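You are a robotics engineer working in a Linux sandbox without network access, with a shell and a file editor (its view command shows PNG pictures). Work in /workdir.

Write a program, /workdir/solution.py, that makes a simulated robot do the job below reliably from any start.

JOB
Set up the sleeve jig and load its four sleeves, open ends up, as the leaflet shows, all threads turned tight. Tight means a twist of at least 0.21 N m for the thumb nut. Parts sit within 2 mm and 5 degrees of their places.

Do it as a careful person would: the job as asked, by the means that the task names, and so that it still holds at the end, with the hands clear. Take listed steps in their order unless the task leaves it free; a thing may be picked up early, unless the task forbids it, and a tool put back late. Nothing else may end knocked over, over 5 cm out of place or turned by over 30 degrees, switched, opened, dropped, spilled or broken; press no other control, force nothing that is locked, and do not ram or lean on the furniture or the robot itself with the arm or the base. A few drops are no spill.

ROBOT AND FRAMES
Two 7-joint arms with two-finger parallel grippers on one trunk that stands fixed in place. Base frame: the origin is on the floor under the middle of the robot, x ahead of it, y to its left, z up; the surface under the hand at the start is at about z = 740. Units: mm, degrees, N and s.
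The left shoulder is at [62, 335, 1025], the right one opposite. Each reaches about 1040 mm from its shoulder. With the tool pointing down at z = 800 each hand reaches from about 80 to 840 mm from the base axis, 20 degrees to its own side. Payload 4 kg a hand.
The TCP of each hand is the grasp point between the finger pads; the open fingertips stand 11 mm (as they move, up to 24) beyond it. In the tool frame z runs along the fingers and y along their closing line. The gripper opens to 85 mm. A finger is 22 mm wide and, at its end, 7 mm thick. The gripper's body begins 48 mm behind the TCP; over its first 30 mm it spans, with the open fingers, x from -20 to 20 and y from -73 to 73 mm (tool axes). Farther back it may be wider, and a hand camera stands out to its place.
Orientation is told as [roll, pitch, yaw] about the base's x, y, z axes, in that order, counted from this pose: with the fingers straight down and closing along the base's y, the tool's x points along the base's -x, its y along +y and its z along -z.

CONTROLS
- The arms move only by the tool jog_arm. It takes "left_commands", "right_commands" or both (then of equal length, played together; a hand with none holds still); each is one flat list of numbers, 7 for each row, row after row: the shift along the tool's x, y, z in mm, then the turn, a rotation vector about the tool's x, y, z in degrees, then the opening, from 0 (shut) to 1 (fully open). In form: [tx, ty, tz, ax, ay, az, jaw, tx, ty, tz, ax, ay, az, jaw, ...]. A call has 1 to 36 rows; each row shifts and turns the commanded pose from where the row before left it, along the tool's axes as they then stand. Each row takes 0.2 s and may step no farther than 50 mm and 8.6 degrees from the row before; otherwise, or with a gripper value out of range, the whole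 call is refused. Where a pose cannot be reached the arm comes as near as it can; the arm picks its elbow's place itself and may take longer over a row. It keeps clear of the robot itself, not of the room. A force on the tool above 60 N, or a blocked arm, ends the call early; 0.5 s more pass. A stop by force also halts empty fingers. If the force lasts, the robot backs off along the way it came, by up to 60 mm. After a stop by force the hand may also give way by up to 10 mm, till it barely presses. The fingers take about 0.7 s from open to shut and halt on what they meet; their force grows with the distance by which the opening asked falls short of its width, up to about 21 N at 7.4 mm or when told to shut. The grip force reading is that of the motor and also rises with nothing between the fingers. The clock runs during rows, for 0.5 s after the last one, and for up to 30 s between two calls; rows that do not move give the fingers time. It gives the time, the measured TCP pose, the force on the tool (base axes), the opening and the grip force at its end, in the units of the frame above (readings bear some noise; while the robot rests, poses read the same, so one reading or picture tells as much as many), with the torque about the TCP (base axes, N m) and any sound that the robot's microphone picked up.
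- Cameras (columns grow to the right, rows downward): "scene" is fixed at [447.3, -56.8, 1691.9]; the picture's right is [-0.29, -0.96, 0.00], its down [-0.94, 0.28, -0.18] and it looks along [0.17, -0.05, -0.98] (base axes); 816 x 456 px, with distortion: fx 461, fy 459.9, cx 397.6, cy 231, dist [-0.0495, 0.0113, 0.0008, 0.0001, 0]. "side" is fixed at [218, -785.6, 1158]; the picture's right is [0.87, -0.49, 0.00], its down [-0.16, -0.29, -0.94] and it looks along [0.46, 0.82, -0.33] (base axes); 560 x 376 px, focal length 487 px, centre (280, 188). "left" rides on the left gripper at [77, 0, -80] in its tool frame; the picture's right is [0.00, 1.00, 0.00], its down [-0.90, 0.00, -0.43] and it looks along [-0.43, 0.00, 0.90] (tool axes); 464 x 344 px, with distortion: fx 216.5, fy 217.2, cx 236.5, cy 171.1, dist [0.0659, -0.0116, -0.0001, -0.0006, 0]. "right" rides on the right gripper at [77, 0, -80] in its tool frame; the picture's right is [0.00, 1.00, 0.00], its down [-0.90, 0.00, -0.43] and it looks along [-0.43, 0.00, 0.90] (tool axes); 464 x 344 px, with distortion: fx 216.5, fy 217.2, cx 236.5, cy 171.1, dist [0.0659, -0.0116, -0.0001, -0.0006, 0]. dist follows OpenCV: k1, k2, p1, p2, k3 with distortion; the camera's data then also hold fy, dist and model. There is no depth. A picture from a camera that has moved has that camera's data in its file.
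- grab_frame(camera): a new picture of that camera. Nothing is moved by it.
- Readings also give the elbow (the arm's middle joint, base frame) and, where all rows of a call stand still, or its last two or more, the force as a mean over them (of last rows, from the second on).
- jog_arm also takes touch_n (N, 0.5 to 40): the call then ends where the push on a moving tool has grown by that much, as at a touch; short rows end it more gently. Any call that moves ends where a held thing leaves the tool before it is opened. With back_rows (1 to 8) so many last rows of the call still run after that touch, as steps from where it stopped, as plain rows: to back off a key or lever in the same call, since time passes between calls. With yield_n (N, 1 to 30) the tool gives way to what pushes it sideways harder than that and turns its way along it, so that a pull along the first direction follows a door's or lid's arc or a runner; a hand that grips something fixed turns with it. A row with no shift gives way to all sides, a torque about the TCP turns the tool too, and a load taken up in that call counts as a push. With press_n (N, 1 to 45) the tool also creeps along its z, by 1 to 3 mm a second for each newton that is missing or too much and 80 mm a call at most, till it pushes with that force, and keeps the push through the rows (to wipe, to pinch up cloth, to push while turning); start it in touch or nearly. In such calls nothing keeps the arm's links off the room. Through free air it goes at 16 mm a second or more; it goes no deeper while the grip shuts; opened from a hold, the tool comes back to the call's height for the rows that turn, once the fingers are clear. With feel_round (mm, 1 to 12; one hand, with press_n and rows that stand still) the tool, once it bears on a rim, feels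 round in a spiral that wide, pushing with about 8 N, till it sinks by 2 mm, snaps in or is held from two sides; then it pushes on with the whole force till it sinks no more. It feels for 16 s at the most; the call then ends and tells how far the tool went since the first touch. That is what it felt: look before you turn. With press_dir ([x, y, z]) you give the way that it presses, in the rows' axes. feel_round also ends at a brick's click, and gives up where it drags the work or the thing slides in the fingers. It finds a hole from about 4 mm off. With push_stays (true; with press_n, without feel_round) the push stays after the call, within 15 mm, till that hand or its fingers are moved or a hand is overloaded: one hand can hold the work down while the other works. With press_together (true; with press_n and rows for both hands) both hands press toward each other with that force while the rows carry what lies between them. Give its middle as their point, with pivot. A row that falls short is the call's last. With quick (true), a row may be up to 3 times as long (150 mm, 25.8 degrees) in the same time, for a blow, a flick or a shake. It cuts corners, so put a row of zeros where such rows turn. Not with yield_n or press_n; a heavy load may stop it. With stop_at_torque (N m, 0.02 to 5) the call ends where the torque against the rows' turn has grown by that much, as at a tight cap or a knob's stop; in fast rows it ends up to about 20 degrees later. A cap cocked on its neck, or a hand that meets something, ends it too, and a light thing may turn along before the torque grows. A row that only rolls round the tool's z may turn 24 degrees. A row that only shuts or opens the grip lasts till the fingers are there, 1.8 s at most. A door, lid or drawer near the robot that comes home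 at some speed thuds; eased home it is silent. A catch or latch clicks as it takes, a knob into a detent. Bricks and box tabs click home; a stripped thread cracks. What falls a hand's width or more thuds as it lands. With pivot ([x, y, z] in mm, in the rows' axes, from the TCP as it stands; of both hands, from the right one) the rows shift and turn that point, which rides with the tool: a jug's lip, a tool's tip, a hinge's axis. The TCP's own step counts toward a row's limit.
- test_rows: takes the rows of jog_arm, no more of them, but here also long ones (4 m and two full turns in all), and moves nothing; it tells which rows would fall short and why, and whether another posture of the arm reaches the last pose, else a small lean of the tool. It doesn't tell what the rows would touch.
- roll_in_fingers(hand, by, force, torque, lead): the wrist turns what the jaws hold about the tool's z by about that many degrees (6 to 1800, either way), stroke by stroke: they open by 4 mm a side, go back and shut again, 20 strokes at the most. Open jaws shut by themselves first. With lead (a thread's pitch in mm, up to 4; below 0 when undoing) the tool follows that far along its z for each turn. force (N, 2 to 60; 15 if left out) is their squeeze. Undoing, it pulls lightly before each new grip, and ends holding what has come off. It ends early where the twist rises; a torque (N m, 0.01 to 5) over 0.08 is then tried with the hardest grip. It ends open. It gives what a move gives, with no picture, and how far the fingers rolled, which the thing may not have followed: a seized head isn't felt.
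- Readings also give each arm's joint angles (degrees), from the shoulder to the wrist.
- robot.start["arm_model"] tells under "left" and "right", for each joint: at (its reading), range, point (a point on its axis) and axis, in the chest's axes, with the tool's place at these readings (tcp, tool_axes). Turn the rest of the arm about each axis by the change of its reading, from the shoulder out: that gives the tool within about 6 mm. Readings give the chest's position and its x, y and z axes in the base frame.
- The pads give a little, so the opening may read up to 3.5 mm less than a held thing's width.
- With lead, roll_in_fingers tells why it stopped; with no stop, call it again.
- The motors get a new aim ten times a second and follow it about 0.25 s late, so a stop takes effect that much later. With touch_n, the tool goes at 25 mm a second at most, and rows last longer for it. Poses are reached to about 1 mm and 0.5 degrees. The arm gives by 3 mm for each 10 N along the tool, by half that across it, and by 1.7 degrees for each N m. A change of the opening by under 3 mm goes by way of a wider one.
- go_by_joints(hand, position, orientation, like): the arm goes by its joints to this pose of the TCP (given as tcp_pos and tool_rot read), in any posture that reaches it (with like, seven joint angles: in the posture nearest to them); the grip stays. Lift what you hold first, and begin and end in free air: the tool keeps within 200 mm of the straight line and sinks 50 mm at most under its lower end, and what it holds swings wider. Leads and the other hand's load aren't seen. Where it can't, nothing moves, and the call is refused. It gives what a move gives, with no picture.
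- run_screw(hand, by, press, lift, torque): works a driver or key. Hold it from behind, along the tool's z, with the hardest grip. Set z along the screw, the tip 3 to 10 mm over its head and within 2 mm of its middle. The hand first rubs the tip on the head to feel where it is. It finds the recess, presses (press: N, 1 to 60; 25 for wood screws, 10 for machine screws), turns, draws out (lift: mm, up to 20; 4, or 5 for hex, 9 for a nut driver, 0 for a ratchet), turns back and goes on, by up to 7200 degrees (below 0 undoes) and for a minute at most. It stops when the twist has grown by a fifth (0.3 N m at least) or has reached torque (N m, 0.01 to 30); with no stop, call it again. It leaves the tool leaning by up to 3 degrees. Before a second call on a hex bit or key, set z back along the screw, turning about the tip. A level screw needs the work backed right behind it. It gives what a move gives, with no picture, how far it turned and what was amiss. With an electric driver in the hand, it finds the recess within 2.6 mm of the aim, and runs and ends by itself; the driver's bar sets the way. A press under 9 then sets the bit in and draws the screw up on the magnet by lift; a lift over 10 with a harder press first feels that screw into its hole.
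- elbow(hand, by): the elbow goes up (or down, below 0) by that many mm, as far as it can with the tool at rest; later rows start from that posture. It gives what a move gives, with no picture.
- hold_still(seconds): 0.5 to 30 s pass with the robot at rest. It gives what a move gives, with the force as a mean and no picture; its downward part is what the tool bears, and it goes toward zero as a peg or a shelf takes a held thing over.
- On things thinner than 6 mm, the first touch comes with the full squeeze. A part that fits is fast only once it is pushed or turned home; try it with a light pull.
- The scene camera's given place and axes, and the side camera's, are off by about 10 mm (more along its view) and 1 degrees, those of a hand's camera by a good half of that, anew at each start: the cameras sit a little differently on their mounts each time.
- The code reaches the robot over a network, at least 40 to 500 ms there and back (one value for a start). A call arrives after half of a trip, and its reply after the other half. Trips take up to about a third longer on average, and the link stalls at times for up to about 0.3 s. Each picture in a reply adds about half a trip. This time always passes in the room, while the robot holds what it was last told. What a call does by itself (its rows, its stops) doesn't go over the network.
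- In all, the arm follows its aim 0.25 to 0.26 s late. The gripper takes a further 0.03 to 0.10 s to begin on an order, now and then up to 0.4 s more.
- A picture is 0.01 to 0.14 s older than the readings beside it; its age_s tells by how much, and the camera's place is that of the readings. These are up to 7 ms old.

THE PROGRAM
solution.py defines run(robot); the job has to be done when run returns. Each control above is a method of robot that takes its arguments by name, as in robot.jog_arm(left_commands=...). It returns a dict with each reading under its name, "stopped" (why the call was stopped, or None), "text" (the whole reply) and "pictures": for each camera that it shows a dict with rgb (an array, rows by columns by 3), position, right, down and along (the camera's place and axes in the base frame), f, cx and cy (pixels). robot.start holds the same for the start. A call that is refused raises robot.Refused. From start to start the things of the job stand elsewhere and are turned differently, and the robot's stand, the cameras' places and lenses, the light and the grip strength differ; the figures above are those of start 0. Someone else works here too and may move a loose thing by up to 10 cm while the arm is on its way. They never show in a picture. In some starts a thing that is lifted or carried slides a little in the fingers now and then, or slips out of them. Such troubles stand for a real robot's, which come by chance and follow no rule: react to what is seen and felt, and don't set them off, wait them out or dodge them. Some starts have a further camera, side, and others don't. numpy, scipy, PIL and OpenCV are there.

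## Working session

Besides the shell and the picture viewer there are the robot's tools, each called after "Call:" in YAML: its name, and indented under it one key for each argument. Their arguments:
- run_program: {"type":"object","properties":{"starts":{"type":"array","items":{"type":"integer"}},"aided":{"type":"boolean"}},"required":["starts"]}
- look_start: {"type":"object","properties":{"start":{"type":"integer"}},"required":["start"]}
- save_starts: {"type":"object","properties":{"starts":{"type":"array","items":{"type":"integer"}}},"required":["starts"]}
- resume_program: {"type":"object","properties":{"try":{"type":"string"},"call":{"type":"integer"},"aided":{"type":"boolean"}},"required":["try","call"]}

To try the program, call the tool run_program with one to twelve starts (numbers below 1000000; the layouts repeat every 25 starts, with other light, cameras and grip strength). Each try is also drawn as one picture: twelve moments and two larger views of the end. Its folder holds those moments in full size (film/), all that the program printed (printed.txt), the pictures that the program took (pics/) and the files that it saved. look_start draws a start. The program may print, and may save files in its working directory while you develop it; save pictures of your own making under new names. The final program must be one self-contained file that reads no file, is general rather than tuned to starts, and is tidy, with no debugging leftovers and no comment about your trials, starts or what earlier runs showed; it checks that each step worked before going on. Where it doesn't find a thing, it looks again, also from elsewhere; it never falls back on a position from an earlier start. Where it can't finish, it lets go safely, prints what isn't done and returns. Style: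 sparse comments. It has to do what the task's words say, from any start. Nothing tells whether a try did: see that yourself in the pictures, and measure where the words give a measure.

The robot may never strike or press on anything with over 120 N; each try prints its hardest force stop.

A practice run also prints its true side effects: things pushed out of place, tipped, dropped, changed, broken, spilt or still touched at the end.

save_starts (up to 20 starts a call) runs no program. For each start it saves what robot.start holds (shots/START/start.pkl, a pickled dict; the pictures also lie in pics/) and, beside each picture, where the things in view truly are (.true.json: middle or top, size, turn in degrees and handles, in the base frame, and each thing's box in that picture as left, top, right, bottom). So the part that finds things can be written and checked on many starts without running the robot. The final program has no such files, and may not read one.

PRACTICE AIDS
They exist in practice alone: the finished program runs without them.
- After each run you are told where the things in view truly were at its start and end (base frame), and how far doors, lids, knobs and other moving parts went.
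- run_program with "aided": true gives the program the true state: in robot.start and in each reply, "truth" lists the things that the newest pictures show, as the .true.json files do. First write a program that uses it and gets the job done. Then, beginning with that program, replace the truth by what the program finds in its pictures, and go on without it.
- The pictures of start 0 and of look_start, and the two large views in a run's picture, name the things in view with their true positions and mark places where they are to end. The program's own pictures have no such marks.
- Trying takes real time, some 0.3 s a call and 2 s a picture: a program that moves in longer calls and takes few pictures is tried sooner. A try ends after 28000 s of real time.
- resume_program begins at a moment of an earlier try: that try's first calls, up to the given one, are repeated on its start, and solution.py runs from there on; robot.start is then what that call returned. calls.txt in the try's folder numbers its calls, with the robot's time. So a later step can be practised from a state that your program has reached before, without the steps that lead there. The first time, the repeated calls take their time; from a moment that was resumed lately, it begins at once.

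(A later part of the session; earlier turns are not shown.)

```bash
cd /workdir; sed -n 1,300p dev/p5_job.py
```

```text
class Workplace:
    """What is known of the bench, and how the hands move and look about on it."""

    def __init__(self, robot):
        self.hands = self.right, self.left = Hand(robot, "right"), Hand(robot, "left")
        self.jig = self.holder = self.leaflet = self.chart = None
        self.fixed, self.loose = [], []
        self.upset = False
        self.steps = [[Slot(NESTS[colour], y, POCKET_FLOOR, 0, 0, 38) for y, colour, _ in STATIONS],
                      [Slot(BRIDGE, 0, POST_SHOULDER, STUD_TOP, 0, 28)],
                      [Slot(NUT, y, BRIDGE_TOP, STUD_TOP, BRIDGE_TOP, 4) for y in POSTS],
                      [Slot(SLEEVES[metal], y, NEST_FLOOR, BRIDGE_TOP, BRIDGE_TOP, 50) for y, _, metal in STATIONS]]
        self.slots = sum(self.steps, [])

    @property
    def bench(self):
        return self.jig.pos[2] + BENCH

    def things(self):
        return self.loose + [slot.thing for slot in self.slots if slot.thing]

    def solids(self, but=None):
        return self.fixed + [thing for thing in self.things() if thing is not but]

    def missing(self, kind):
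        return sum(slot.kind is kind for slot in self.slots) > sum(thing.kind is kind for thing in self.things())

    def route(self, hand, goal):
        """The lowest way to the goal that keeps the hand and its load clear of everything."""
        start, solids = hand.aim, self.solids()
        if not solids:
            return [goal]
        cloud = hand_cloud(round(max(hand.jaw, hand.opening)))
        if hand.load:
            cloud = np.vstack([cloud, hand.load.pose(hand.load.kind.surface)])

        def room(pose):
            return gaps(pose(cloud), solids, 20.0).min()
        ends = [(pose.pos, room(pose)) for pose in (start, goal)]

        def shortfall(pose):
            return min([11.0 if hand.load else 16.0] + [gap - 1.5 + 0.1 * norm(pose.pos - end) for end, gap in ends]) - room(pose)
        best = (np.inf, None)
        for back, rise, swerve in itertools.product((0, 90), (0, 15, 35, 55, 90, 140), (0, -85, 85) if hand.load else (0,)):
            first, last = (pose + (max(start.pos[2], goal.pos[2]) + rise - pose.pos[2]) * Z + -back * X for pose in (start, goal))
            via = [start, *map(hand.drawn_in, (first, last + swerve * X, last)), goal]
            goals = [pose for before, pose in zip(via, via[1:-1]) if min(norm(pose.pos - p.pos) for p in (before, goal)) > 3]
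            for goals in [[goal]] * (best[1] is None) + [goals + [goal]]:
                worst = -np.inf
                for pose in hand.course(goals, 16):
                    worst = max(worst, shortfall(pose)) if worst < best[0] else worst
                best = min(best, (worst, goals), key=lambda option: option[0])
                if best[0] <= 0:
                    return goals
        if best[0] > 9:
            raise Setback("there is no clear way for the hand")
        return best[1]

    def park(self, hand):
        if not hand.parked:
            hand.move(*self.route(hand, Pose([330, 430 * hand.side, 1000], tool_rot(90 * hand.side))))
            hand.parked = True

    def travel(self, hand, goal):
        self.park(self.left if hand is self.right else self.right)
        hand.parked = False
        hand.move(*self.route(hand, goal))

    def look_from(self, hand, pose):
        self.travel(hand, hand.drawn_in(pose))
        return hand.look()

    def look_down(self, hand, place, yaw=90):
        hand.jaw = 85.0
        return self.look_from(hand, Pose(place, tool_rot(hand.side * yaw)))

    def stances(self, hand, point, directions):
        """(direction, tool pose) for those directions from which the camera gets a clear, close look at the point."""
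        solids = [solid for solid in self.solids() if solid.distance(point) > 0]
        for direction in directions:
            for distance in (135, 170, 210, 260):
                tool = hand.peering(point, direction, distance)
                if hand.reaches(tool) and gaps(tool(hand_cloud(85)), self.solids(), 20.0).min() > 14:
                    if not hidden(point + 12 * direction, tool(hand.eye), solids):
                        yield direction, tool
                    break

    def look_round(self, point, count):
        """Close views of the point from sides that are well apart, with the hand that took them."""
        directions = [turn(yaw * Z) @ turn(slope * Y) @ Z for slope in (48, 26) for yaw in range(0, 360, 30)]
        options = {hand: list(self.stances(hand, point, directions)) for hand in self.hands}
        hand = max(self.hands, key=lambda hand: len(options[hand]) - 5 * hand.parked)
        chosen = options[hand][:1]
        while len(chosen) < min(count, len(options[hand])):
            chosen.append(max(options[hand], key=lambda option: min(angle(option[0], other) for other, _ in chosen)))
        hand.jaw = 85.0
        tools = sorted((tool for _, tool in chosen), key=hand.winding, reverse=hand.winding(hand.aim) > 160)
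        return hand, [self.look_from(hand, tool) for tool in tools]

    def find_jig(self):
        for place in ((560, -60, 1020), (560, -280, 1020), (520, 120, 1020), (420, -100, 1060), (640, -200, 1040)):
            view = self.look_down(self.right, place)
            self.jig = spot_jig(view, SURFACE - BENCH)
            if self.jig:
                self.lay_out(self.jig @ Pose(HOLDER), self.jig @ Pose([170, 0, BENCH]))
                return view
        raise Setback("the jig was not found")

    def lay_out(self, holder, leaflet_edge):
        self.holder, self.leaflet = holder, leaflet_solid(leaflet_edge)
        self.fixed = fixtures(self.jig, holder) + [self.leaflet, leaflet_solid(self.jig @ Pose([170, -570, BENCH]))]

    def calibrate(self, hand, views, stances):
        for extra, needed in ((stances, 0.62), (((150, 20), (60, 25), (240, 15)), 0.45)):
            for winding, lean in extra:
                rot = hand.facing(self.jig.pos, winding, lean)
                views.append(self.look_from(hand, Pose(self.jig.pos - 125 * rot[:, 2], rot)))
            hand.mount, hand.jig, agreement = calibrate(views, self.jig, hand is self.left)
            _dbg('calibrated', hand.name, hand.mount, hand.jig.pos, bearing(hand.jig.rot[:, 0]), agreement)
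            for view in views:
                view.remount(hand.mount)
            if agreement > needed:
                return
        raise Setback(f"the {hand.name} camera could not be calibrated on the jig")

    def get_bearings(self):
        right = [self.find_jig(), self.look_down(self.right, self.jig([-20, 170, 215]))]
        self.calibrate(self.right, right, ((200, 10), (110, 35), (20, 10), (20, 35)))
        self.jig = self.right.jig
        holder_view = self.look_down(self.right, self.jig(HOLDER) + 140 * Z)
        left = [self.look_down(self.left, self.jig([-20, 220, 215]))]
        self.calibrate(self.left, left, ((200, 20), (110, 35), (25, 20)))
        views = right + left + [holder_view]
        self.chart = Chart(views, self.jig.pos, self.bench + 3)
        holder, support = fit_holder([holder_view], self.jig)
        edge = spot_leaflet(self.chart, self.jig)
        _dbg('holder', self.jig.local(holder.pos), support, 'leaflet', edge and self.jig.local(edge.pos))
        self.lay_out(holder, edge or self.jig @ Pose([170, 0, BENCH]))
        self.read_holder(holder_view)
        self.take_stock(views)

    def read_holder(self, view):
        for hole in HOLDER_HOLES:
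            pose = self.holder @ Pose(hole + (HOLE_FLOOR + 32.5) * Z)
            kind = SLEEVES["copper" if filled([view], SLEEVES["copper"], pose) > 0.25 else "aluminium"]
            support = fit_near([view], kind, pose, 1)[1]
            _dbg('hole', kind.name, support, filled([view], SLEEVES["copper"], pose))
            if support > 0.25 and self.is_new(pose.pos, kind):
                self.loose.append(Thing(kind, pose))

    def is_new(self, place, kind):
        return self.missing(kind) and all(thing.distance(place) > 6 for thing in self.things() if thing.kind is kind)

    def suspects(self, view, kind):
        """Places at which the view shows an unaccounted patch of this part's colour."""
        alike = {"brass": ("brass", "copper"), "aluminium": ("aluminium", "grey")}.get(kind.colour, (kind.colour,))
        known = [thing for thing in self.things() if thing.kind.colour in alike]
        known += self.fixed[1:] if kind.colour == "aluminium" else []
        for place in sightings(view.without(solid.corners(3) for solid in known), kind, self.fixed):
            on_bench = self.fixed[1].distance(place) < 110 or view.share("bench", place + ring(45, 0, 24)[:, :3]) > 0.3
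            if on_bench and min(solid.distance(place) for solid in (self.leaflet, self.fixed[2], self.fixed[-1])) > 3:
                yield place

    def notice(self, views):
        """Forgets loose things whose places show bare bench, and adds missing ones that stand on it."""
        for view, thing in itertools.product(views, self.loose):
            if thing.kind.width > 10 and view.share("bench", thing.pose(0.6 * thing.kind.surface)) > 0.75 and thing in self.loose:
                _dbg('gone', thing.kind.name, thing.pose.pos)
                self.loose.remove(thing)
        kinds = [kind for kind in (*NESTS.values(), NUT) if self.missing(kind) and not self.upset]
        found = [(*fit_standing(view, kind, place, self.bench), kind, view.camera.pos) for view in views for kind in kinds
                 for place in self.suspects(view, kind)]
        for score, pose, kind, eye in sorted(found, key=lambda fit: -fit[0]):
            if score > 0.33 and self.is_new(pose.pos, kind) and not hidden(pose(kind.height / 2 * Z), eye, self.solids()):
                _dbg('noticed', kind.name, pose.pos, score)
                self.loose.append(Thing(kind, pose))

    def take_stock(self, views):
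        self.notice(views)
        if self.missing(BRIDGE) and len(views) > 1:
            guess = spot_bridge(views, self.jig, self.leaflet)
            pose, support = fit_bridge(views, guess) if guess else (None, 0)
            _dbg('bridge', pose and pose.pos, pose and turn_of(pose.rot), support)
            if support > 0.42:
                self.loose.append(Thing(BRIDGE, pose))

    def inspect(self, kind, place):
        """Finds out from all round how a part rests near this place, and which is its open end."""
        def clear(view, point):
            return view.past(self.solids(), point).without(thing.corners(1.5) for thing in self.things() if thing.kind is kind)
        hand, views = self.look_round(place, 3)
        pose, score = fit_round([clear(view, place) for view in views], kind, place)
        _dbg('inspected', kind.name, place, pose.pos, pose.axis, score, _truth(kind, pose))
        if score < 0.18:
            return
        levels = self.jig.pos[2] + np.array([BENCH, PLATE_TOP, POCKET_FLOOR, 0, BRIDGE_TOP, HOLDER[2]])
        views = [clear(view, pose.pos) for view in views]
        pose = settled(views, kind, pose, levels)
        if kind is not NUT:
            for end in (pose, pose.turned(180 * X)):
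                if abs(open_end_lead(views, kind, pose)) < 0.35 or kind in SLEEVES.values():
                    face = end(kind.height / 2 * Z)
                    toward = [unit(turn(yaw * Z) @ end.axis + rise * Z) for rise in (0.55, 0.9) for yaw in (0, 25, -25)]
                    for _, tool in itertools.islice(self.stances(hand, face, toward if end.axis[2] > -0.4 else []), 1):
                        views.append(clear(self.look_from(hand, tool), face))
            if open_end_lead(views, kind, pose) < 0:
                pose = pose.turned(180 * X)
        _dbg('rests', pose.pos, pose.axis, _truth(kind, pose))
        self.loose.append(Thing(kind, pose))

    def search_for(self, kind, hint):
        """Looks over the bench, beginning at the hint, until no part of this kind is missing."""
        lookouts = [(self.right, -20, 120, 90), (self.right, -20, -110, 90), (self.right, -120, -380, 60), (self.right, 30, -60, 180),
                    (self.right, -150, -60, 20), (self.right, 60, 60, 10), (self.right, 40, -280, 0), (self.left, -20, 200, 90),
                    (self.left, 30, 200, 170), (self.left, -150, 200, 20), (self.left, -20, 0, 90), (self.left, 60, 300, 10)]
        if hint is not None:
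            x, y, _ = self.jig.local(hint)
            hand = min(self.hands, key=lambda hand: hand.parked)
            lookouts[:0] = [(hand, min(x, 60), y, 90), (hand, min(x, 60), y, 200)]
        if kind in SLEEVES.values():
            self.read_holder(self.look_down(self.right, self.holder.pos + 140 * Z))
        views, tried = [], []
        for hand, x, y, yaw in lookouts:
            if not self.missing(kind):
                return
            views.append(self.look_down(hand, self.jig([x, y, 190]), yaw))
            self.take_stock(views)
            for place in list(self.suspects(views[-1], kind))[:2] if kind is not BRIDGE else ():
                if self.missing(kind) and all(norm(place - other) > 25 for other in tried):
                    tried.append(place)
                    self.inspect(kind, place)

    def examine(self, thing, view):
        """Corrects a loose thing's pose from a close view."""
        kind, needed = thing.kind, 0.3
        clear = view.past(self.solids(thing), thing.pose.pos)
        if kind is BRIDGE:
            poses = [thing.pose.nudged(np.r_[0, 0, 0, 0, 0, yaw]) for yaw in steps(6, 1.5)]
            across = unit(cross(thing.pose.rot[:, 1], Z))
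            _, pose = search([view], kind.outline, poses, grid(steps(15, 1.5), steps(108, 3)) @ [across, thing.pose.rot[:, 1]])
            pose, support = refine([view], kind.outline, pose, [3, 3, 0.7, 1, 1, 2], pose.rot)
        elif norm(self.holder.local(thing.pose.pos)) < 40 and thing.pose.axis[2] > 0.99:
            pose, support = refine([view], kind.outline, thing.pose, [0.5, 0.5, 0.2, 0.7, 0.7, 0], floor=self.holder.pos[2])
            needed = 0.15
        else:
            pose, support = fit_near([clear], kind, thing.pose, 9)
        _dbg('examined', kind.name, pose.pos, pose.axis, support, filled([clear], kind, pose), _truth(kind, pose))
        if support < needed or filled([clear], kind, pose) < 0.2:
            self.loose.remove(thing)
            raise Setback(f"the {kind.name} is not as it was seen")
        thing.pose = pose
        self.notice([view])


class Job(Workplace):
    APPROACH = 65.0
    THREAD_LEAD = 1.25
    ROUNDS, ATTEMPTS = 3, 4

    def __init__(self, robot):
        super().__init__(robot)
        self.hint, self.failed_grips = None, []

    def ways_in(self, hand, slot, load):
        """The tool poses in which the hand can seat its load."""
        if (slot.kind is NUT and abs(load.pose.pos[0]) > 2.2) or (slot.kind is BRIDGE and abs(load.pose.axis[1]) > 0.12):
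            return []
        return [tool for tool in seatings(hand.jig @ slot.seat, load)
                if lean_of(tool) < slot.max_lean and lowest_fingertip(tool, 0) > hand.jig.pos[2] + slot.rim - 1
                and hand.reaches(tool + slot.depth * Z)]

    def detour(self, hand, slot, load):
        """The cost of the setting down and gripping anew that this hold would call for."""
        return 0 if self.ways_in(hand, slot, load) else 150 if slot.kind is BRIDGE else 150 + 1.5 * best_rest(load, 1.0)

    def plan_grip(self, slot):
        """The cheapest (hand, thing, tool pose, width, opening) for fetching a part to the slot."""
        options = []
        for thing in self.loose:
            if thing.kind is slot.kind:
                in_the_way = thing.kind in NESTS.values() and self.fixed[1].distance(thing.pose.pos * [1, 1, 0] + self.bench * Z) < 0.1
                urgency = 600 * in_the_way + 0.3 * self.jig.local(thing.pose.pos)[1]
                options += [(cost - urgency, thing, tool, span) for tool, span, cost in grasps(thing)]
        best, detours = (np.inf, None), {}
        for (cost, thing, tool, span), hand in itertools.product(sorted(options, key=lambda option: option[0]), self.hands):
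            if cost > best[0]:
                break
            if not hand.reaches(tool):
                continue
            load = held(thing, tool, span)
            key = (hand.name, *np.round(load.pose.axis, 2), *np.round(load.pose.pos))
            if key not in detours:
                detours[key] = self.detour(hand, slot, load)
            cost += detours[key] + 12 * hand.parked + 0.04 * abs(hand.winding(tool) - hand.winding(hand.aim))
            cost += 0.01 * norm(tool.pos - hand.aim.pos) + sum(
                80 * (norm(tool.pos - other.pos) < 15 and norm(turn_of(tool.rot @ other.rot.T)) < 25) for other in self.failed_grips)
            for spare, extra in ((18, 0), (11, 12), (6, 30)):
                if cost + extra < best[0]:
```

```bash
cd /workdir; sed -n 300,600p dev/p5_job.py; cat /tmp/t33.py
```

```text
                if cost + extra < best[0]:
                    opening = round(span + spare)
                    sweep = np.vstack([tool(hand_cloud(opening) - back * Z) for back in (0, 22, 44, self.APPROACH)])
                    total = cost + extra + crowding(sweep, self.solids(thing))
                    best = min(best, (total, (hand, thing, tool, span, opening)), key=lambda option: option[0])
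        if best[1] is None:
            self.dislodge(next(thing for thing in self.loose if thing.kind is slot.kind))
            raise Setback(f"the {slot.kind.name} could not be gripped where it was")
        _dbg('grip plan', best[1][0].name, best[1][2].pos, *yaw_and_lean(best[1][2].rot), best[1][3:], best[0], 'slant', angle(held(*best[1][1:4]).pose.axis, -Z))
        return best[1]

    def pick(self, slot):
        for _ in range(3):
            hand, thing, tool, span, opening = self.plan_grip(slot)
            hand.jaw, before, self.hint = opening, thing.pose, thing.pose.pos
            self.failed_grips.append(tool)
            self.examine(thing, self.look_from(hand, tool + -self.APPROACH * tool.axis))
            self.failed_grips.pop()
            tool = thing.pose @ before.inverse() @ tool
            if norm(thing.pose.pos - before.pos) < 6 and crowding(tool(hand_cloud(opening)), self.solids(thing)) < np.inf:
                break
        else:
            raise Setback(f"the {slot.kind.name} keeps changing its place")
        self.failed_grips.append(tool)
        hand.move(tool + -32 * tool.axis)
        self.loose.remove(thing)
        if not hand.feel(tool, 5):
            hand.settle(tool, 0.9)
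        elif norm(hand.pose.pos - tool.pos) > 3:
            raise Setback(f"the fingers met something beside the {slot.kind.name}")
        hand.shut()
        if not (6 < hand.opening < 35 if slot.kind is BRIDGE else -3.5 < hand.opening - span < 3):
            raise Setback(f"the fingers missed the {slot.kind.name}")
        self.failed_grips.pop()
        hand.load = held(thing, hand.pose, hand.opening)
        hand.move(hand.aim + 40 * Z, step=12)
        return hand

    def roomiest(self, hand, tools, but=None):
        cloud = hand_cloud(round(hand.opening + 9))
        costs = [crowding(tool(cloud), self.solids(but)) + 0.05 * abs(hand.winding(tool) - hand.winding(hand.aim))
                 + 0.5 * lean_of(tool) + 0.1 * max(0, norm(hand.to_wrist(tool)) - 650) for tool in tools]
        return tools[np.argmin(costs)] if min(costs, default=np.inf) < np.inf else None

    def let_go(self, hand):
        hand.open(min(hand.opening + 9, 85))
        hand.move(hand.aim + 55 * unit(Z - hand.aim.axis), step=20)

    def clearings(self, kind):
        """Places on bare bench, the best for setting this part down first."""
        places = self.jig(grid(np.arange(-220, 61, 28), np.arange(-280, 400, 28), [BENCH]))
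        area = (grid(steps(30, 10), steps(160, 20), [0]) if kind is BRIDGE
                else np.vstack([ring(radius, 0, 12)[:, :3] for radius in (12, 32, 52)]))
        room = [min(gaps(place + area + 5 * Z, self.solids()[1:], 45.0)) if self.chart.is_bare(place + area) else -np.inf
                for place in places]
        costs = 0.12 * norm(places - [500, 0, self.bench]) - room
        return [places[i] for i in np.argsort(costs) if room[i] > -20]

    def set_aside(self, hand):
        """Puts the held part on the bench, as nearly upright as this hold allows."""
        load, kind = hand.load, hand.load.kind
        load.pose = fit_held(hand.look(), load)[0]
        tilt = best_rest(load, -6.0)

        def erectable(pose):
            return any(hand.reaches(tool) and hand.reaches(tool + -self.APPROACH * tool.axis) and tool.rot[2, 0] > 0
                       for tool, _, _ in side_grasps(kind, pose, self.bench + 1, (42,)) if abs(tool.rot[2, 1]) < 0.1)
        for place in self.clearings(kind)[:40]:
            spots = [resting(kind, place, tilt, yaw) for yaw in range(0, 360, 180 if kind is BRIDGE else 20 if tilt == 90 else 360)]
            tools = [(tool, self.bench + 1 - headroom(tool, hand.opening))
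                     for spot in spots if tilt != 90 or erectable(spot) for tool in seatings(spot, load)]
            tool = self.roomiest(hand, [tool + max(lift, 0) * Z for tool, lift in tools if lift < 7.5 and hand.reaches(tool)])
            if tool:
                _dbg('set aside', tilt, place, *yaw_and_lean(tool.rot))
                self.travel(hand, tool + 22 * Z)
                hand.feel(tool + -4 * Z, 2.5, 3)
                pose = tool @ load.pose
                self.let_go(hand)
                self.loose.append(Thing(kind, resting(kind, place, 0) if kind is BRIDGE else pose + (self.bench - lowest(kind, pose)) * Z))
                return
        raise Setback(f"there is no room to set the {kind.name} down")

    def dislodge(self, thing):
        """Sets the shut fingertips on a part that cannot be gripped and draws it into the open."""
        body, cloud = thing.pose(thing.kind.surface), hand_cloud(0)
        walls = [solid for solid in self.solids(thing) if solid.corners()[:, 2].max() > body[:, 2].min() + 4]
        top, best = flat(thing.pose.pos) + body[:, 2].max() * Z, (np.inf, None)
        for way in map(heading, range(0, 360, 20)):
            rooms = [gaps(body + step * way, walls, 25.0).min() for step in (0, 6, 15, 28, 45)]
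            if min(rooms) < min(rooms[0], 0) - 1:
                continue
            for hand, yaw, lean, offset in itertools.product(self.hands, range(0, 360, 45), (0, 25), (-3, 3, 9)):
                rot = tool_rot(bearing(way) + yaw, lean * cross(Z, way))
                tool = gripping(top + offset * way, rot[:, 1], rot[:, 2], 0, top[2])
                cost = lean + 2 * abs(offset + 3) + 12 * hand.parked - 2 * sum(rooms)
                if cost < best[0] and hand.reaches(tool) and hand.reaches(tool + 45 * way):
                    cost += crowding(np.vstack([tool(cloud) + step for step in (20 * Z, 0, 20 * way, 45 * way)]), self.solids(thing))
                    best = min(best, (cost, (hand, tool, way)), key=lambda option: option[0])
        self.loose.remove(thing)
        self.hint, self.upset = thing.pose.pos, True
        if best[1]:
            hand, tool, way = best[1]
            _dbg('dislodge', hand.name, tool.pos, *yaw_and_lean(tool.rot), way, best[0])
            hand.shut()
            self.travel(hand, tool + 25 * Z)
            hand.feel(tool + -3 * Z, 2, 3)
            hand.move(hand.aim + -1.2 * Z)
            hand.feel(hand.aim + 45 * way, 14)
            hand.move(hand.aim + 40 * Z, step=20)

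    def sight(self, hand, slot):
        """Measures the held part and its seat in one picture; returns the tool pose that joins them."""
        view = hand.look()
        before = hand.load.pose
        hand.load.pose, support = fit_held(view, hand.load)
        covers = [thing.corners(1) for thing in [Thing(slot.kind, hand.pose @ hand.load.pose)] + self.things()
                  if thing.pose.pos[2] > self.jig.pos[2] + 10]
        jig, agreement = refine([view.without(covers)], jig_outline, hand.jig, [0.7, 0.7, 0.1, 0, 0, 0.1])
        seat = (jig if agreement > 0.4 else hand.jig) @ slot.seat
        _dbg('held', slot.kind.name, hand.load.pose.pos - before.pos, turn_of(hand.load.pose.rot @ before.rot.T), support,
             _truth(slot.kind, hand.pose @ hand.load.pose), 'jig', jig.pos - hand.jig.pos, bearing(jig.rot[:, 0]), agreement)
        tool = nearest_seating(seat, hand.load, hand.aim)
        if not self.ways_in(hand, slot, hand.load) or crowding(tool(hand_cloud(round(hand.opening))) + 2 * Z, self.solids()) == np.inf:
            raise Setback(f"the {slot.kind.name} has slid too far in the fingers")
        return tool

    def push_down(self, hand, tool, slack):
        """Lowers the part until it bears; True if it is then within `slack` of its seat."""
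        gap = np.inf
        for force in (5, 9, 12, 12):
            hand.feel(hand.aim + (tool.pos[2] - 5 - hand.aim.pos[2]) * Z, force, 3)
            before, gap = gap, hand.pose.pos[2] - tool.pos[2]
            _dbg('gap', gap, hand.force)
            if gap < slack or gap > before - 0.5:
                break
        return gap < slack

    def seat(self, hand, slot, tool):
        slack = slot.depth + 1 if slot.kind is NUT else 3.5 if slot.kind in SLEEVES.values() else 2.0
        self.travel(hand, tool + (slot.depth + 14) * Z)
        for attempt in range(3):
            tool = self.sight(hand, slot)
            above = tool + (slot.depth + 3) * Z
            hand.move(above)
            hand.settle(above)
            if self.push_down(hand, tool, slack):
                return
            if slot.kind is BRIDGE or attempt:
                hand.wiggle(1.0 + 0.4 * attempt) if slot.kind is BRIDGE else hand.feel_for_hole(4)
                if self.push_down(hand, tool, slack):
                    return
            hand.move(hand.aim + (above.pos[2] + 11 - hand.aim.pos[2]) * Z, step=8)
        raise Setback(f"the {slot} does not go in")

    def take_hold_on_stud(self, slot):
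        """Grips a thumb nut that already sits on its stud."""
        load = Thing(NUT, Pose([0, 0, tip_length(NUT.width) - 2], TOOL_DOWN))
        for hand in sorted(self.hands, key=lambda hand: hand.parked):
            tool = self.roomiest(hand, self.ways_in(hand, slot, load), slot.thing)
            if tool:
                hand.jaw = NUT.width + 16
                self.travel(hand, tool + 30 * Z)
                hand.feel(tool, 5)
                hand.settle(tool)
                return hand
        raise Setback(f"the {slot} is out of reach")

    def tighten(self, hand, slot):
        for _ in range(6):
            rolled = hand.screw(self.THREAD_LEAD, 0.32)
            hand.shut()
            if abs(hand.opening - NUT.width) > 4:
                self.lose_track(slot)
                raise Setback("the thumb nut has left its stud")
            tight = hand.resists(0.26)
            _dbg('rolled', rolled, hand.pose.pos, tight, hand.torque * 100)
            if tight:
                return
        self.lose_track(slot)
        raise Setback("the thumb nut does not get tight")

    def is_seated(self, hand, slot, views):
        kind, seat, rim = slot.kind, hand.jig @ slot.seat, hand.jig.pos[2] + slot.rim - 1
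        top = seat((kind.height / 2 - 3) * Z)
        views = [view.past(self.solids(slot.thing), top) for view in views] if kind is not BRIDGE else views
        _, pose = search(views, kind.outline, [seat], grid([0], [0], np.arange(-9, 25)), rim)
        pose, support = refine(views, kind.outline, pose, [0.4, 0.4, 3, 0.5, 0.5, 0.1], floor=rim)
        shown = pose(0.8 * kind.surface)
        colour = max(view.share(kind.colour, shown[shown[:, 2] > rim + 2]) for view in views)
        _dbg('seated?', slot, pose.pos - seat.pos, support, colour, _truth(kind, pose))
        return support > 0.3 and colour > 0.3 and norm(pose.pos - seat.pos) < (5 if kind in SLEEVES.values() else 2.5)

    def lose_track(self, slot):
        slot.thing, self.hint, self.upset = None, self.jig(slot.seat.pos), True

    def confirm(self, hand, slot):
        """Books the slot as done if the part is seen in it, from here or else from round about."""
        seat = self.jig @ slot.seat
        slot.thing = Thing(slot.kind, seat)
        slot.done = self.is_seated(hand, slot, [hand.look()])
        if not slot.done:
            hand, views = self.look_round(seat(slot.kind.height / 2 * Z), 2)
            slot.done = bool(views) and self.is_seated(hand, slot, views)
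        if not slot.done:
            self.lose_track(slot)
            raise Setback(f"the {slot.kind.name} is not seated")

    def fill(self, slot):
        """One go at a slot: it is filled, or a part for it is put down better placed."""
        if slot.thing:
            hand = self.take_hold_on_stud(slot) if slot.kind is NUT else min(self.hands, key=lambda hand: hand.parked)
        else:
            if self.missing(slot.kind):
                self.search_for(slot.kind, self.hint)
            if not any(thing.kind is slot.kind for thing in self.loose):
                raise Setback(f"no {slot.kind.name} was found")
            hand = self.pick(slot)
            tool = self.roomiest(hand, self.ways_in(hand, slot, hand.load))
            if tool is None:
                return self.set_aside(hand)
            self.seat(hand, slot, tool)
            slot.thing = Thing(slot.kind, self.jig @ slot.seat)
        if slot.kind is NUT:
            self.tighten(hand, slot)
        if hand.jaw == 0:
            self.let_go(hand)
        self.confirm(hand, slot)

    def recover(self, slot):
        """Leaves both hands empty and in free air."""
        for hand in self.hands:
            if hand.load:
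                with reported():
                    hand.move(hand.aim + 20 * Z, step=10)
                    self.set_aside(hand)
            if hand.lost:
                self.hint, self.upset, hand.lost = (self.hint + hand.pose.pos) / 2, True, None
                if slot.kind is not NUT and norm(flat(hand.pose.pos - self.jig(slot.seat.pos))) < 30:
                    slot.thing = Thing(slot.kind, self.jig @ slot.seat)
            if not hand.load and hand.pose.pos[2] < self.bench + 140:
                with reported():
                    hand.open(hand.jaw or min(hand.opening + 8, 85))
                    hand.move(hand.drawn_in(hand.aim + 50 * unit(Z - hand.aim.axis)), step=20)

    def work_on(self, step):
        """Fills the slots of one step of the leaflet, coming back to those that did not work."""
        for _, slot, _ in itertools.product(range(self.ROUNDS), step, range(self.ATTEMPTS)):
            try:
                if not slot.done:
                    _dbg('-----', slot)
                    self.fill(slot)
            except Setback as setback:
                print(f"{slot}: {setback}")
                self.recover(slot)
        if not all(slot.done for slot in step):
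            raise Setback("This step could not be finished.")

    def finish(self):
        for hand in self.hands:
            with reported():
                self.park(hand)
        undone = [str(slot) for slot in self.slots if not slot.done]
        print("Not done: " + "; ".join(undone) if undone else "The jig is set up and loaded.")


def run(robot):
    job = Job(robot)
    with reported():
        job.get_bearings()
        for step in job.steps:
            job.work_on(step)
    job.finish()
import sys,re; sys.path.insert(0,'/workdir/dev')
from off import *
g=code('p1_core.py','p2_vision.py','p3_hand.py','p4_world.py','p4b_find.py','p4c_round.py'); globals().update({k:v for k,v in g.items() if k[0]!='_'})
g['_dbg']=lambda *a:None
K={k.name:k for k in (*NESTS.values(),*SLEEVES.values(),NUT,BRIDGE)}
def mounts(run):
    M={}
    for l in open(f'/workdir/runs/{run}/printed.txt'):
        m=re.search(r'calibrated (\w+) \[(.*?)\]',l)
        if m: M[m[1]]=np.array(m[2].split(),float)
    return M
def view(run,n,F={}):
    if run not in F: F[run]=frames(run,g)
    fr,log=F[run]; f=[f for f in fr if f[0]==n][0]
    return View(f[2],mounts(run)[f[1]],f[3],f[4]),log[n][2]
def crop(v,im,p,sc,r=60):
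    u=v.project(p).astype(int); u=np.clip(u,r,v.size-r)
    return im[(u[1]-r)*sc:(u[1]+r)*sc,(u[0]-r)*sc:(u[0]+r)*sc]
if __name__=='__main__':
    ims=[]
    for run,n,name,inv in (('011_start33',33,'blue nest',0),('011_start33',111,'red nest',1),('010_start5',79,'blue nest',0),('010_start5',120,'thumb nut',0),('010_start8',32,'blue nest',0),('011_start16',87,'red nest',0)):
        v,rep=view(run,n); t=rep['truth']; t=t['things'] if isinstance(t,dict) else t
        q=min([q for q in t if q['name']==name],key=lambda q:norm(q['centre']-v.tool.pos))
        p=Pose(q['centre']).turned(180*inv*X); _,p=search([v],K[name].outline,[p],grid(steps(3,.5),steps(3,.5),[0]))
        ims.append(crop(v,show(v,[(K[name].outline,p)],4),p.pos,4,52))
    tile(ims,3)
```

View /workdir/start0/pics/000_side.png

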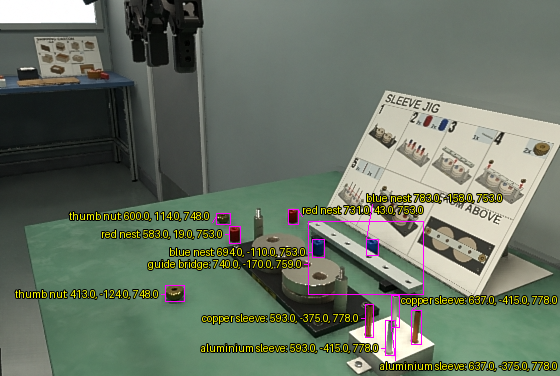

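```bash
cd /workdir; ls runs/012_start58 runs/012_start58/film; cat runs/012_start58/printed.txt | cut -c1-220 | tail -150
```

```text
runs/012_start58:
calls.log
calls.txt
film
film.png
log.pkl
pics
printed.txt
solution.py

runs/012_start58/film:
00_0s.png
01_29s.png
02_96s.png
03_144s.png
04_183s.png
05_228s.png
06_295s.png
07_371s.png
08_463s.png
09_646s.png
10_808s.png
11_987s.png
[106 247] bridge [530.1 -39.8 745.3] [-0.1  2.5 -2.5] 0.7
[106 247] grip plan right [530.7 -39.8 764.7] 87.51 [ 0.   2.5 -0. ] (np.float64(30.000000000000227), 48) -1.94 slant 0.0
[108 263] examined guide bridge [529.6 -39.5 745.7] [0. 0. 1.] 0.9 1.0 truth-est [ 0.4  0.5 -0.7] tilt 180 yaw -92.0
[115 277] kept 0.75 slid 0.75 [-0.  -0.1 -0. ]
[115 277] held guide bridge [-0.  -0.1 -0. ] [ 0.   0.  -0.4] 0.75 truth-est [ 0.   0.4 -0.5] tilt 178 yaw -90.0 jig [ 0.2  0.2 -0. ] -0.08 0.91
[118 283] gap 0.88 [-0.1  0.6  0.4]
[121 286] seated? guide bridge [0.1 0.4 1.3] 0.72 1.0 truth-est [ 0.1  1.2 -1.4] tilt 180 yaw -90.0
[121 286] ----- thumb nut 128 mm left of the middle
[121 286] grip plan right [524.1 206.8 767. ] 120.0 [ 8.7  5.  -0. ] (28.0, 46) 68.78 slant 10.0
[123 295] examined thumb nut [522.2 210.5 748.1] [-0.  0.  1.] 0.72 1.0 truth-est [-0.2  0.5 -0.1] tilt 0 yaw -117.0
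[128 303] kept 0.67 slid 0.66 [0.  0.1 1.2]
[128 303] set aside 0 [491.   -2.3 740.1] 104.99 [ 9.7  2.7 -0. ]
[132 314] ----- thumb nut 128 mm left of the middle
[132 314] grip plan right [491.   -2.3 765.4] 105.0 [ 0. -0.  0.] (28.0, 46) -31.44 slant 0.0
[134 318] examined thumb nut [491.8  -3.1 748.1] [0. 0. 1.] 0.76 0.53 truth-est [ 0.2  0.1 -0.1] tilt 0 yaw -132.0
[142 332] kept 0.82 slid 0.85 [ 0.1 -0.  -0. ]
[142 332] held thumb nut [-0. -0. -0.] [0.  0.5 0. ] 0.82 truth-est [-0.6  0.2 -0.2] tilt 0 yaw -147.0 jig [ 0.1  0.4 -0. ] -0.09 0.98
[147 339] gap 5.8 [-2.6 -1.3  0.2]
[150 342] ----- thumb nut 128 mm right of the middle
[150 342] grip plan right [ 828.3 -194.3  767.8] 150.0 [-10.  -17.3   0. ] (28.0, 46) 202.24 slant 20.0
[152 348] examined thumb nut [ 834.3 -196.   748.1] [-0.  0.  1.] 0.8 0.85 truth-est [ 0.7  0.  -0.1] tilt 0 yaw -103.0
[157 356] kept 0.81 slid 0.54 [-1.   0.2 -0.4]
[157 356] set aside 0 [491.   -2.3 740.1] -179.99 [ -0.  -20.1   0. ]
[158 362] *** DROPPED thumb nut near [ 762.5 -157.9  862.3]
thumb nut 128 mm right of the middle: dropped on purpose
[160 366] ----- thumb nut 128 mm right of the middle
[176 404] inspected thumb nut [ 275.4 -778.6  748.6] [ 275.4 -778.6  748.6] [0. 0. 1.] 0.0 truth-est [379.6 736.6  84.4] tilt 0 yaw -147.0
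[182 418] inspected thumb nut [ 278.3 -849.5  748. ] [ 278.3 -849.5  748. ] [0. 0. 1.] 0.0 truth-est [376.7 807.5  85. ] tilt 0 yaw -147.0
[192 447] inspected thumb nut [ 622.7 -112.5  792.7] [ 631.5 -139.9  780.8] [-0.6 -0.5 -0.6] 0.05 truth-est [23.5 97.9 52.2] tilt 0 yaw -147.0
[203 478] inspected thumb nut [ 686.8 -228.6  792.7] [ 687.3 -191.7  731.5] [0.2 0.6 0.8] 0.04 truth-est [-32.3 149.7 101.5] tilt 0 yaw -147.0
[209 497] inspected thumb nut [ 598.7 -658.4  808.3] [ 622.3 -686.3  781.2] [-0.5  0.5 -0.7] 0.03 truth-est [ 32.7 644.3  51.8] tilt 0 yaw -147.0
[223 539] inspected thumb nut [ 595.9 -169.6  748.5] [ 595.9 -169.6  748.5] [0. 0. 1.] 0.0 truth-est [ 59.1 127.6  84.5] tilt 0 yaw -147.0
thumb nut 128 mm right of the middle: no thumb nut was found
[228 554] ----- aluminium sleeve 74 mm left of the middle
[228 554] grip plan right [ 687.  -375.5  817.9] -75.0 [ 0.  0. -0.] (8.0, 26) 77.51 slant 0.0
[231 564] examined aluminium sleeve [ 687.  -375.5  778.6] [0. 0. 1.] 0.65 0.98 truth-est [ 0.   0.5 -0.6] tilt 0 yaw 90.0
[238 578] kept 0.55 slid 0.32 [ 3.4  0.2 -0.3]
[238 578] held aluminium sleeve [-0.5 -0.2 -0.3] [ 0.   0.4 -0. ] 0.55 truth-est [-0.2  0.6  0.2] tilt 0 yaw 120.0 jig [-0.3  0.3  0. ] -0.11 0.89
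[244 589] gap 0.56 [-0.3 -0.5  0. ]
[247 592] seated? aluminium sleeve 74 mm left of the middle [-0.2 -0.1 -0.7] 0.3 0.96 truth-est [ 0.3 -0.3  0.5] tilt 0 yaw 120.0
[251 604] seated? aluminium sleeve 74 mm left of the middle [-0.1  0.   1.8] 0.54 0.87 truth-est [ 0.2 -0.4 -1.9] tilt 0 yaw 120.0
[251 604] ----- copper sleeve 30 mm left of the middle
[251 604] grip plan right [ 643.  -375.4  817.9] 75.0 [ 0.  0. -0.] (8.0, 26) 64.36 slant 0.0
[253 609] examined copper sleeve [ 643.  -375.1  778.6] [0. 0. 1.] 0.65 0.67 truth-est [-0.   0.1 -0.6] tilt 0 yaw 90.0
[262 626] kept 0.84 slid 0.53 [2.4 0.1 1.7]
[262 626] held copper sleeve [-0. -0. -0.] [ 0.1 -0.7  0. ] 0.84 truth-est [-0.4 -0.6 -0.2] tilt 0 yaw 105.0 jig [ 0.3  0.3 -0. ] -0.11 0.99
[265 633] gap 0.51 [1.1 0.1 1.6]
[268 636] seated? copper sleeve 30 mm left of the middle [-0.   0.   0.5] 0.43 0.78 truth-est [-0.8  1.6 -0.7] tilt 0 yaw 105.0
[268 636] ----- aluminium sleeve 30 mm right of the middle
[268 636] grip plan right [ 642.9 -415.4  817.9] 60.0 [ 0.  0. -0.] (8.0, 26) 76.5 slant 0.0
[270 640] examined aluminium sleeve [ 642.9 -415.5  778.6] [-0. -0.  1.] 0.53 0.85 truth-est [ 0.1  0.5 -0.6] tilt 0 yaw 90.0
[276 654] *** DROPPED aluminium sleeve near [ 572.3 -207.8  905. ]
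aluminium sleeve 30 mm right of the middle: dropped on purpose
[276 654] ----- aluminium sleeve 30 mm right of the middle
[278 661] hole aluminium sleeve 0.18 0.0
[278 661] hole aluminium sleeve 0.25 0.0
[278 661] hole copper sleeve 0.45 0.6
[278 661] hole aluminium sleeve 0.2 0.0
[278 661] grip plan right [ 643.  -375.4  817.9] -90.0 [ 0.  0. -0.] (8.0, 26) 62.42 slant 0.0
[280 664] examined aluminium sleeve [ 642.8 -375.4  778.6] [ 0. -0.  1.] 0.07 0.89 truth-est [-75.8 199.4 -34.6] tilt 90 yaw -166.0
aluminium sleeve 30 mm right of the middle: the aluminium sleeve is not as it was seen
[280 664] ----- aluminium sleeve 30 mm right of the middle
[282 666] hole aluminium sleeve 0.15 0.0
[282 666] hole aluminium sleeve 0.23 0.0
[282 666] hole copper sleeve 0.45 0.6
[282 666] hole aluminium sleeve 0.31 0.0
[282 666] grip plan right [ 687.  -375.5  817.9] -90.0 [ 0.  0. -0.] (8.0, 26) 62.47 slant 0.0
[284 668] examined aluminium sleeve [ 686.9 -375.5  778.6] [0. 0. 1.] 0.08 1.0 truth-est [-119.9  199.5  -34.6] tilt 90 yaw -166.0
aluminium sleeve 30 mm right of the middle: the aluminium sleeve is not as it was seen
[284 668] ----- aluminium sleeve 30 mm right of the middle
[286 670] hole aluminium sleeve 0.16 0.0
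[286 670] hole aluminium sleeve 0.24 0.0
[286 670] hole copper sleeve 0.6 0.61
[286 670] hole aluminium sleeve 0.2 0.0
[288 672] inspected aluminium sleeve [1095.6 -626.2  743.7] [1095.6 -626.2  743.7] [0. 0. 1.] 0.0 truth-est [-440.6  529.2   69.3] tilt 0 yaw 120.0
[296 697] inspected aluminium sleeve [ 569.  -186.8  743. ] [ 566.7 -177.   741.9] [-0.2  1.   0. ] 0.42 truth-est [0.3 1.  2.1] tilt 90 yaw -166.0
[296 697] ends [np.float64(-0.03259727601423152), np.float64(0.11543689668178558)]
[298 702] ends [np.float64(0.2062072449794975), np.float64(0.11543689668178558)]
[301 713] ends [np.float64(0.2062072449794975), np.float64(0.07727908578822051)]
[301 713] rests [ 564.9 -176.9  744.1] [-0.2  1.   0. ] truth-est [ 2.1  0.9 -0.1] tilt 90 yaw -166.0
[301 713] grip plan right [ 556.9 -145.3  765.8] -75.86 [-40.7 -10.3   0. ] (8.0, 26) 114.14 slant 48.0
[304 724] examined aluminium sleeve [ 566.2 -176.7  744.1] [-0.2  1.   0. ] 0.84 0.97 truth-est [ 0.8  0.7 -0.1] tilt 90 yaw -166.0
[310 740] kept 0.27 slid 0.71 [-3.2  0.   1.6]
[310 740] held aluminium sleeve [-3.2  0.   1.6] [ 0. -2.  0.] 0.71 truth-est [1.5 0.9 3.1] tilt 1 yaw 65.0 jig [ 0.6 -0.2  0. ] -0.1 0.99
aluminium sleeve 30 mm right of the middle: the aluminium sleeve has slid too far in the fingers
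[312 742] kept 0.47 slid 0.59 [-0.9 -0.1 -0.4]
[312 742] set aside 0 [491.   -2.3 740.1] -89.92 [50.5 -0.1  0. ]
[313 745] *** DROPPED aluminium sleeve near [ 587.4 -150.1  887.2]
dropped on purpose
[315 748] ----- aluminium sleeve 30 mm right of the middle
[317 751] hole aluminium sleeve 0.14 0.0
[317 751] hole aluminium sleeve 0.2 0.0
[317 751] hole copper sleeve 0.6 0.58
[317 751] hole aluminium sleeve 0.2 0.0
[325 770] inspected aluminium sleeve [256.7 -84.6 742.7] [229.7 -76.  670.4] [-0.1  0.5 -0.9] 0.03 truth-est [273.3 -54.   73.6] tilt 90 yaw 90.0
[331 785] inspected aluminium sleeve [ 505.8 -130.6  744. ] [ 502.9 -130.5  742.1] [ 1. -0.  0.] 0.3 truth-est [0.1 0.5 1.9] tilt 90 yaw 90.0
[331 785] ends [np.float64(0.2088187038898468), np.float64(0.11236007511615753)]
[333 794] ends [np.float64(0.22015825073268766), np.float64(0.11236007511615753)]
[335 801] ends [np.float64(0.22015825073268766), np.float64(0.2286751251118758)]
[335 801] rests [ 502.9 -130.5  742.1] [-1.  0. -0.] truth-est [0.1 0.5 1.9] tilt 90 yaw 90.0
[335 801] grip plan right [ 502.8 -130.5  756. ] -90.36 [-0.  -0.4  0. ] (65.0, 83) 462.59 slant 90.0
[337 808] examined aluminium sleeve [ 502.8 -129.   742.1] [-1.  0. -0.] 0.83 0.56 truth-est [ 0.2 -1.   1.9] tilt 90 yaw 90.0
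[345 820] kept 0.41 slid 0.54 [-0.3  0.  -3. ]
[345 820] set aside 90 [491.   -2.3 740.1] -109.97 [ 0.  0. -0.]
[346 824] *** DROPPED aluminium sleeve near [493.1 -24.1 784.2]
aluminium sleeve 30 mm right of the middle: dropped on purpose
[348 828] ----- aluminium sleeve 30 mm right of the middle
[350 832] hole aluminium sleeve 0.27 0.0
[350 832] hole aluminium sleeve 0.23 0.0
[350 832] hole copper sleeve 0.59 0.62
[350 832] hole aluminium sleeve 0.14 0.0
[350 832] grip plan right [ 642.9 -415.4  817.9] -90.0 [ 0.  0. -0.] (8.0, 26) 74.44 slant 0.0
[352 834] examined aluminium sleeve [ 642.8 -415.2  778.6] [-0.  0.  1.] 0.12 0.93 truth-est [ 12.2 318.2  34.4] tilt 0 yaw 120.0
aluminium sleeve 30 mm right of the middle: the aluminium sleeve is not as it was seen
[352 834] ----- aluminium sleeve 30 mm right of the middle
[354 836] hole aluminium sleeve 0.17 0.0
[354 836] hole aluminium sleeve 0.2 0.0
[354 836] hole copper sleeve 0.64 0.58
[354 836] hole aluminium sleeve 0.13 0.0
[364 857] inspected aluminium sleeve [508.3 -60.4 743.4] [492.1 -58.1 742.3] [-1.   0.2 -0. ] 0.26 truth-est [-1.1  0.1  1.7] tilt 90 yaw -104.0
[364 857] ends [np.float64(-0.25362277030944824), np.float64(0.13416209816932678)]
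[366 861] ends [np.float64(0.012880284146096762), np.float64(0.13416209816932678)]
[368 869] ends [np.float64(0.012880284146096762), np.float64(0.16536208388197)]
[368 869] rests [492.1 -58.1 742.3] [ 1.  -0.2  0. ] truth-est [-1.1  0.1  1.7] tilt 90 yaw -104.0
[368 869] grip plan right [492.1 -58.1 756.2] -103.86 [-0.1 -0.6  0. ] (65.0, 83) 443.19 slant 90.0
[370 877] examined aluminium sleeve [490.8 -56.4 742.3] [ 1.  -0.2  0. ] 0.76 0.58 truth-est [ 0.2 -1.6  1.7] tilt 90 yaw -104.0
[376 887] kept 0.42 slid 0.44 [-0.4  0.  -3.3]
[376 887] set aside 90 [491.   -2.3 740.1] -130.0 [-0. -0.  0.]
[380 896] ----- aluminium sleeve 30 mm right of the middle
[380 896] grip plan right [516.  -23.3 765.8] -40.0 [27.  32.2 -0. ] (8.0, 26) 107.8 slant 48.0
[382 904] examined aluminium sleeve [490.5  -2.  744.1] [ 0.7 -0.7  0. ] 0.47 0.61 truth-est [ 1.5  1.  -0.1] tilt 90 yaw -130.0
[392 922] kept 0.62 slid 0.77 [-0.3 -0.4  1.8]
[392 922] held aluminium sleeve [-0.3 -0.4  1.8] [ 0.1 -4.  -0.1] 0.77 truth-est [-0.8  0.8  0.5] tilt 180 yaw -137.0 jig [ 0.2 -0.1  0. ] -0.1 0.61
[398 932] gap -0.65 [-0.2  0.5  1.3]
[401 936] seated? aluminium sleeve 30 mm right of the middle [-0.  -0.1  0.2] 0.77 1.0 truth-est [-0.7  0.7 -0.3] tilt 180 yaw -136.0
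[401 936] ----- copper sleeve 74 mm right of the middle
[401 936] grip plan right [ 686.9 -415.5  817.9] -75.0 [ 0.  0. -0.] (8.0, 26) 76.12 slant 0.0
[403 941] examined copper sleeve [ 686.8 -415.5  778.6] [-0.  0.  1.] 0.65 0.74 truth-est [ 0.2  0.5 -0.6] tilt 0 yaw 90.0
[411 956] kept 0.48 slid 0.85 [-3.4 -0.4 13.9]
[411 956] held copper sleeve [-3.4 -0.4 13.9] [ 0.3 -8.8  0. ] 0.85 truth-est [-1.7  3.4 14.1] tilt 0 yaw 105.0 jig [ 0.5 -0.   0. ] -0.11 0.95
[413 961] gap 23.65 [-0.3  0.   0.4]
[414 962] gap 23.65 [-0.1 -0.6  0.7]
[416 965] kept 0.81 slid 0.81 [ 2.7 -0.1  0.1]
[416 965] held copper sleeve [-0.1 -0.2 -0. ] [0.1 0.1 0. ] 0.81 truth-est [ 0.   2.  14.9] tilt 9 yaw 105.0 jig [ 0.4  0.1 -0. ] -0.09 0.94
[418 969] gap 23.38 [ 0.   0.2 -1.3]
[419 971] gap 23.28 [ 0.2 -1.   1.5]
[421 980] gap -3.72 [-0.6 -0.1  3.1]
[424 983] seated? copper sleeve 74 mm right of the middle [0.  0.1 1.6] 0.43 0.78 truth-est [ 0.3  0.5 -1.7] tilt 0 yaw 106.0
Not done: thumb nut 128 mm right of the middle
real time 1238 cpu 142
```

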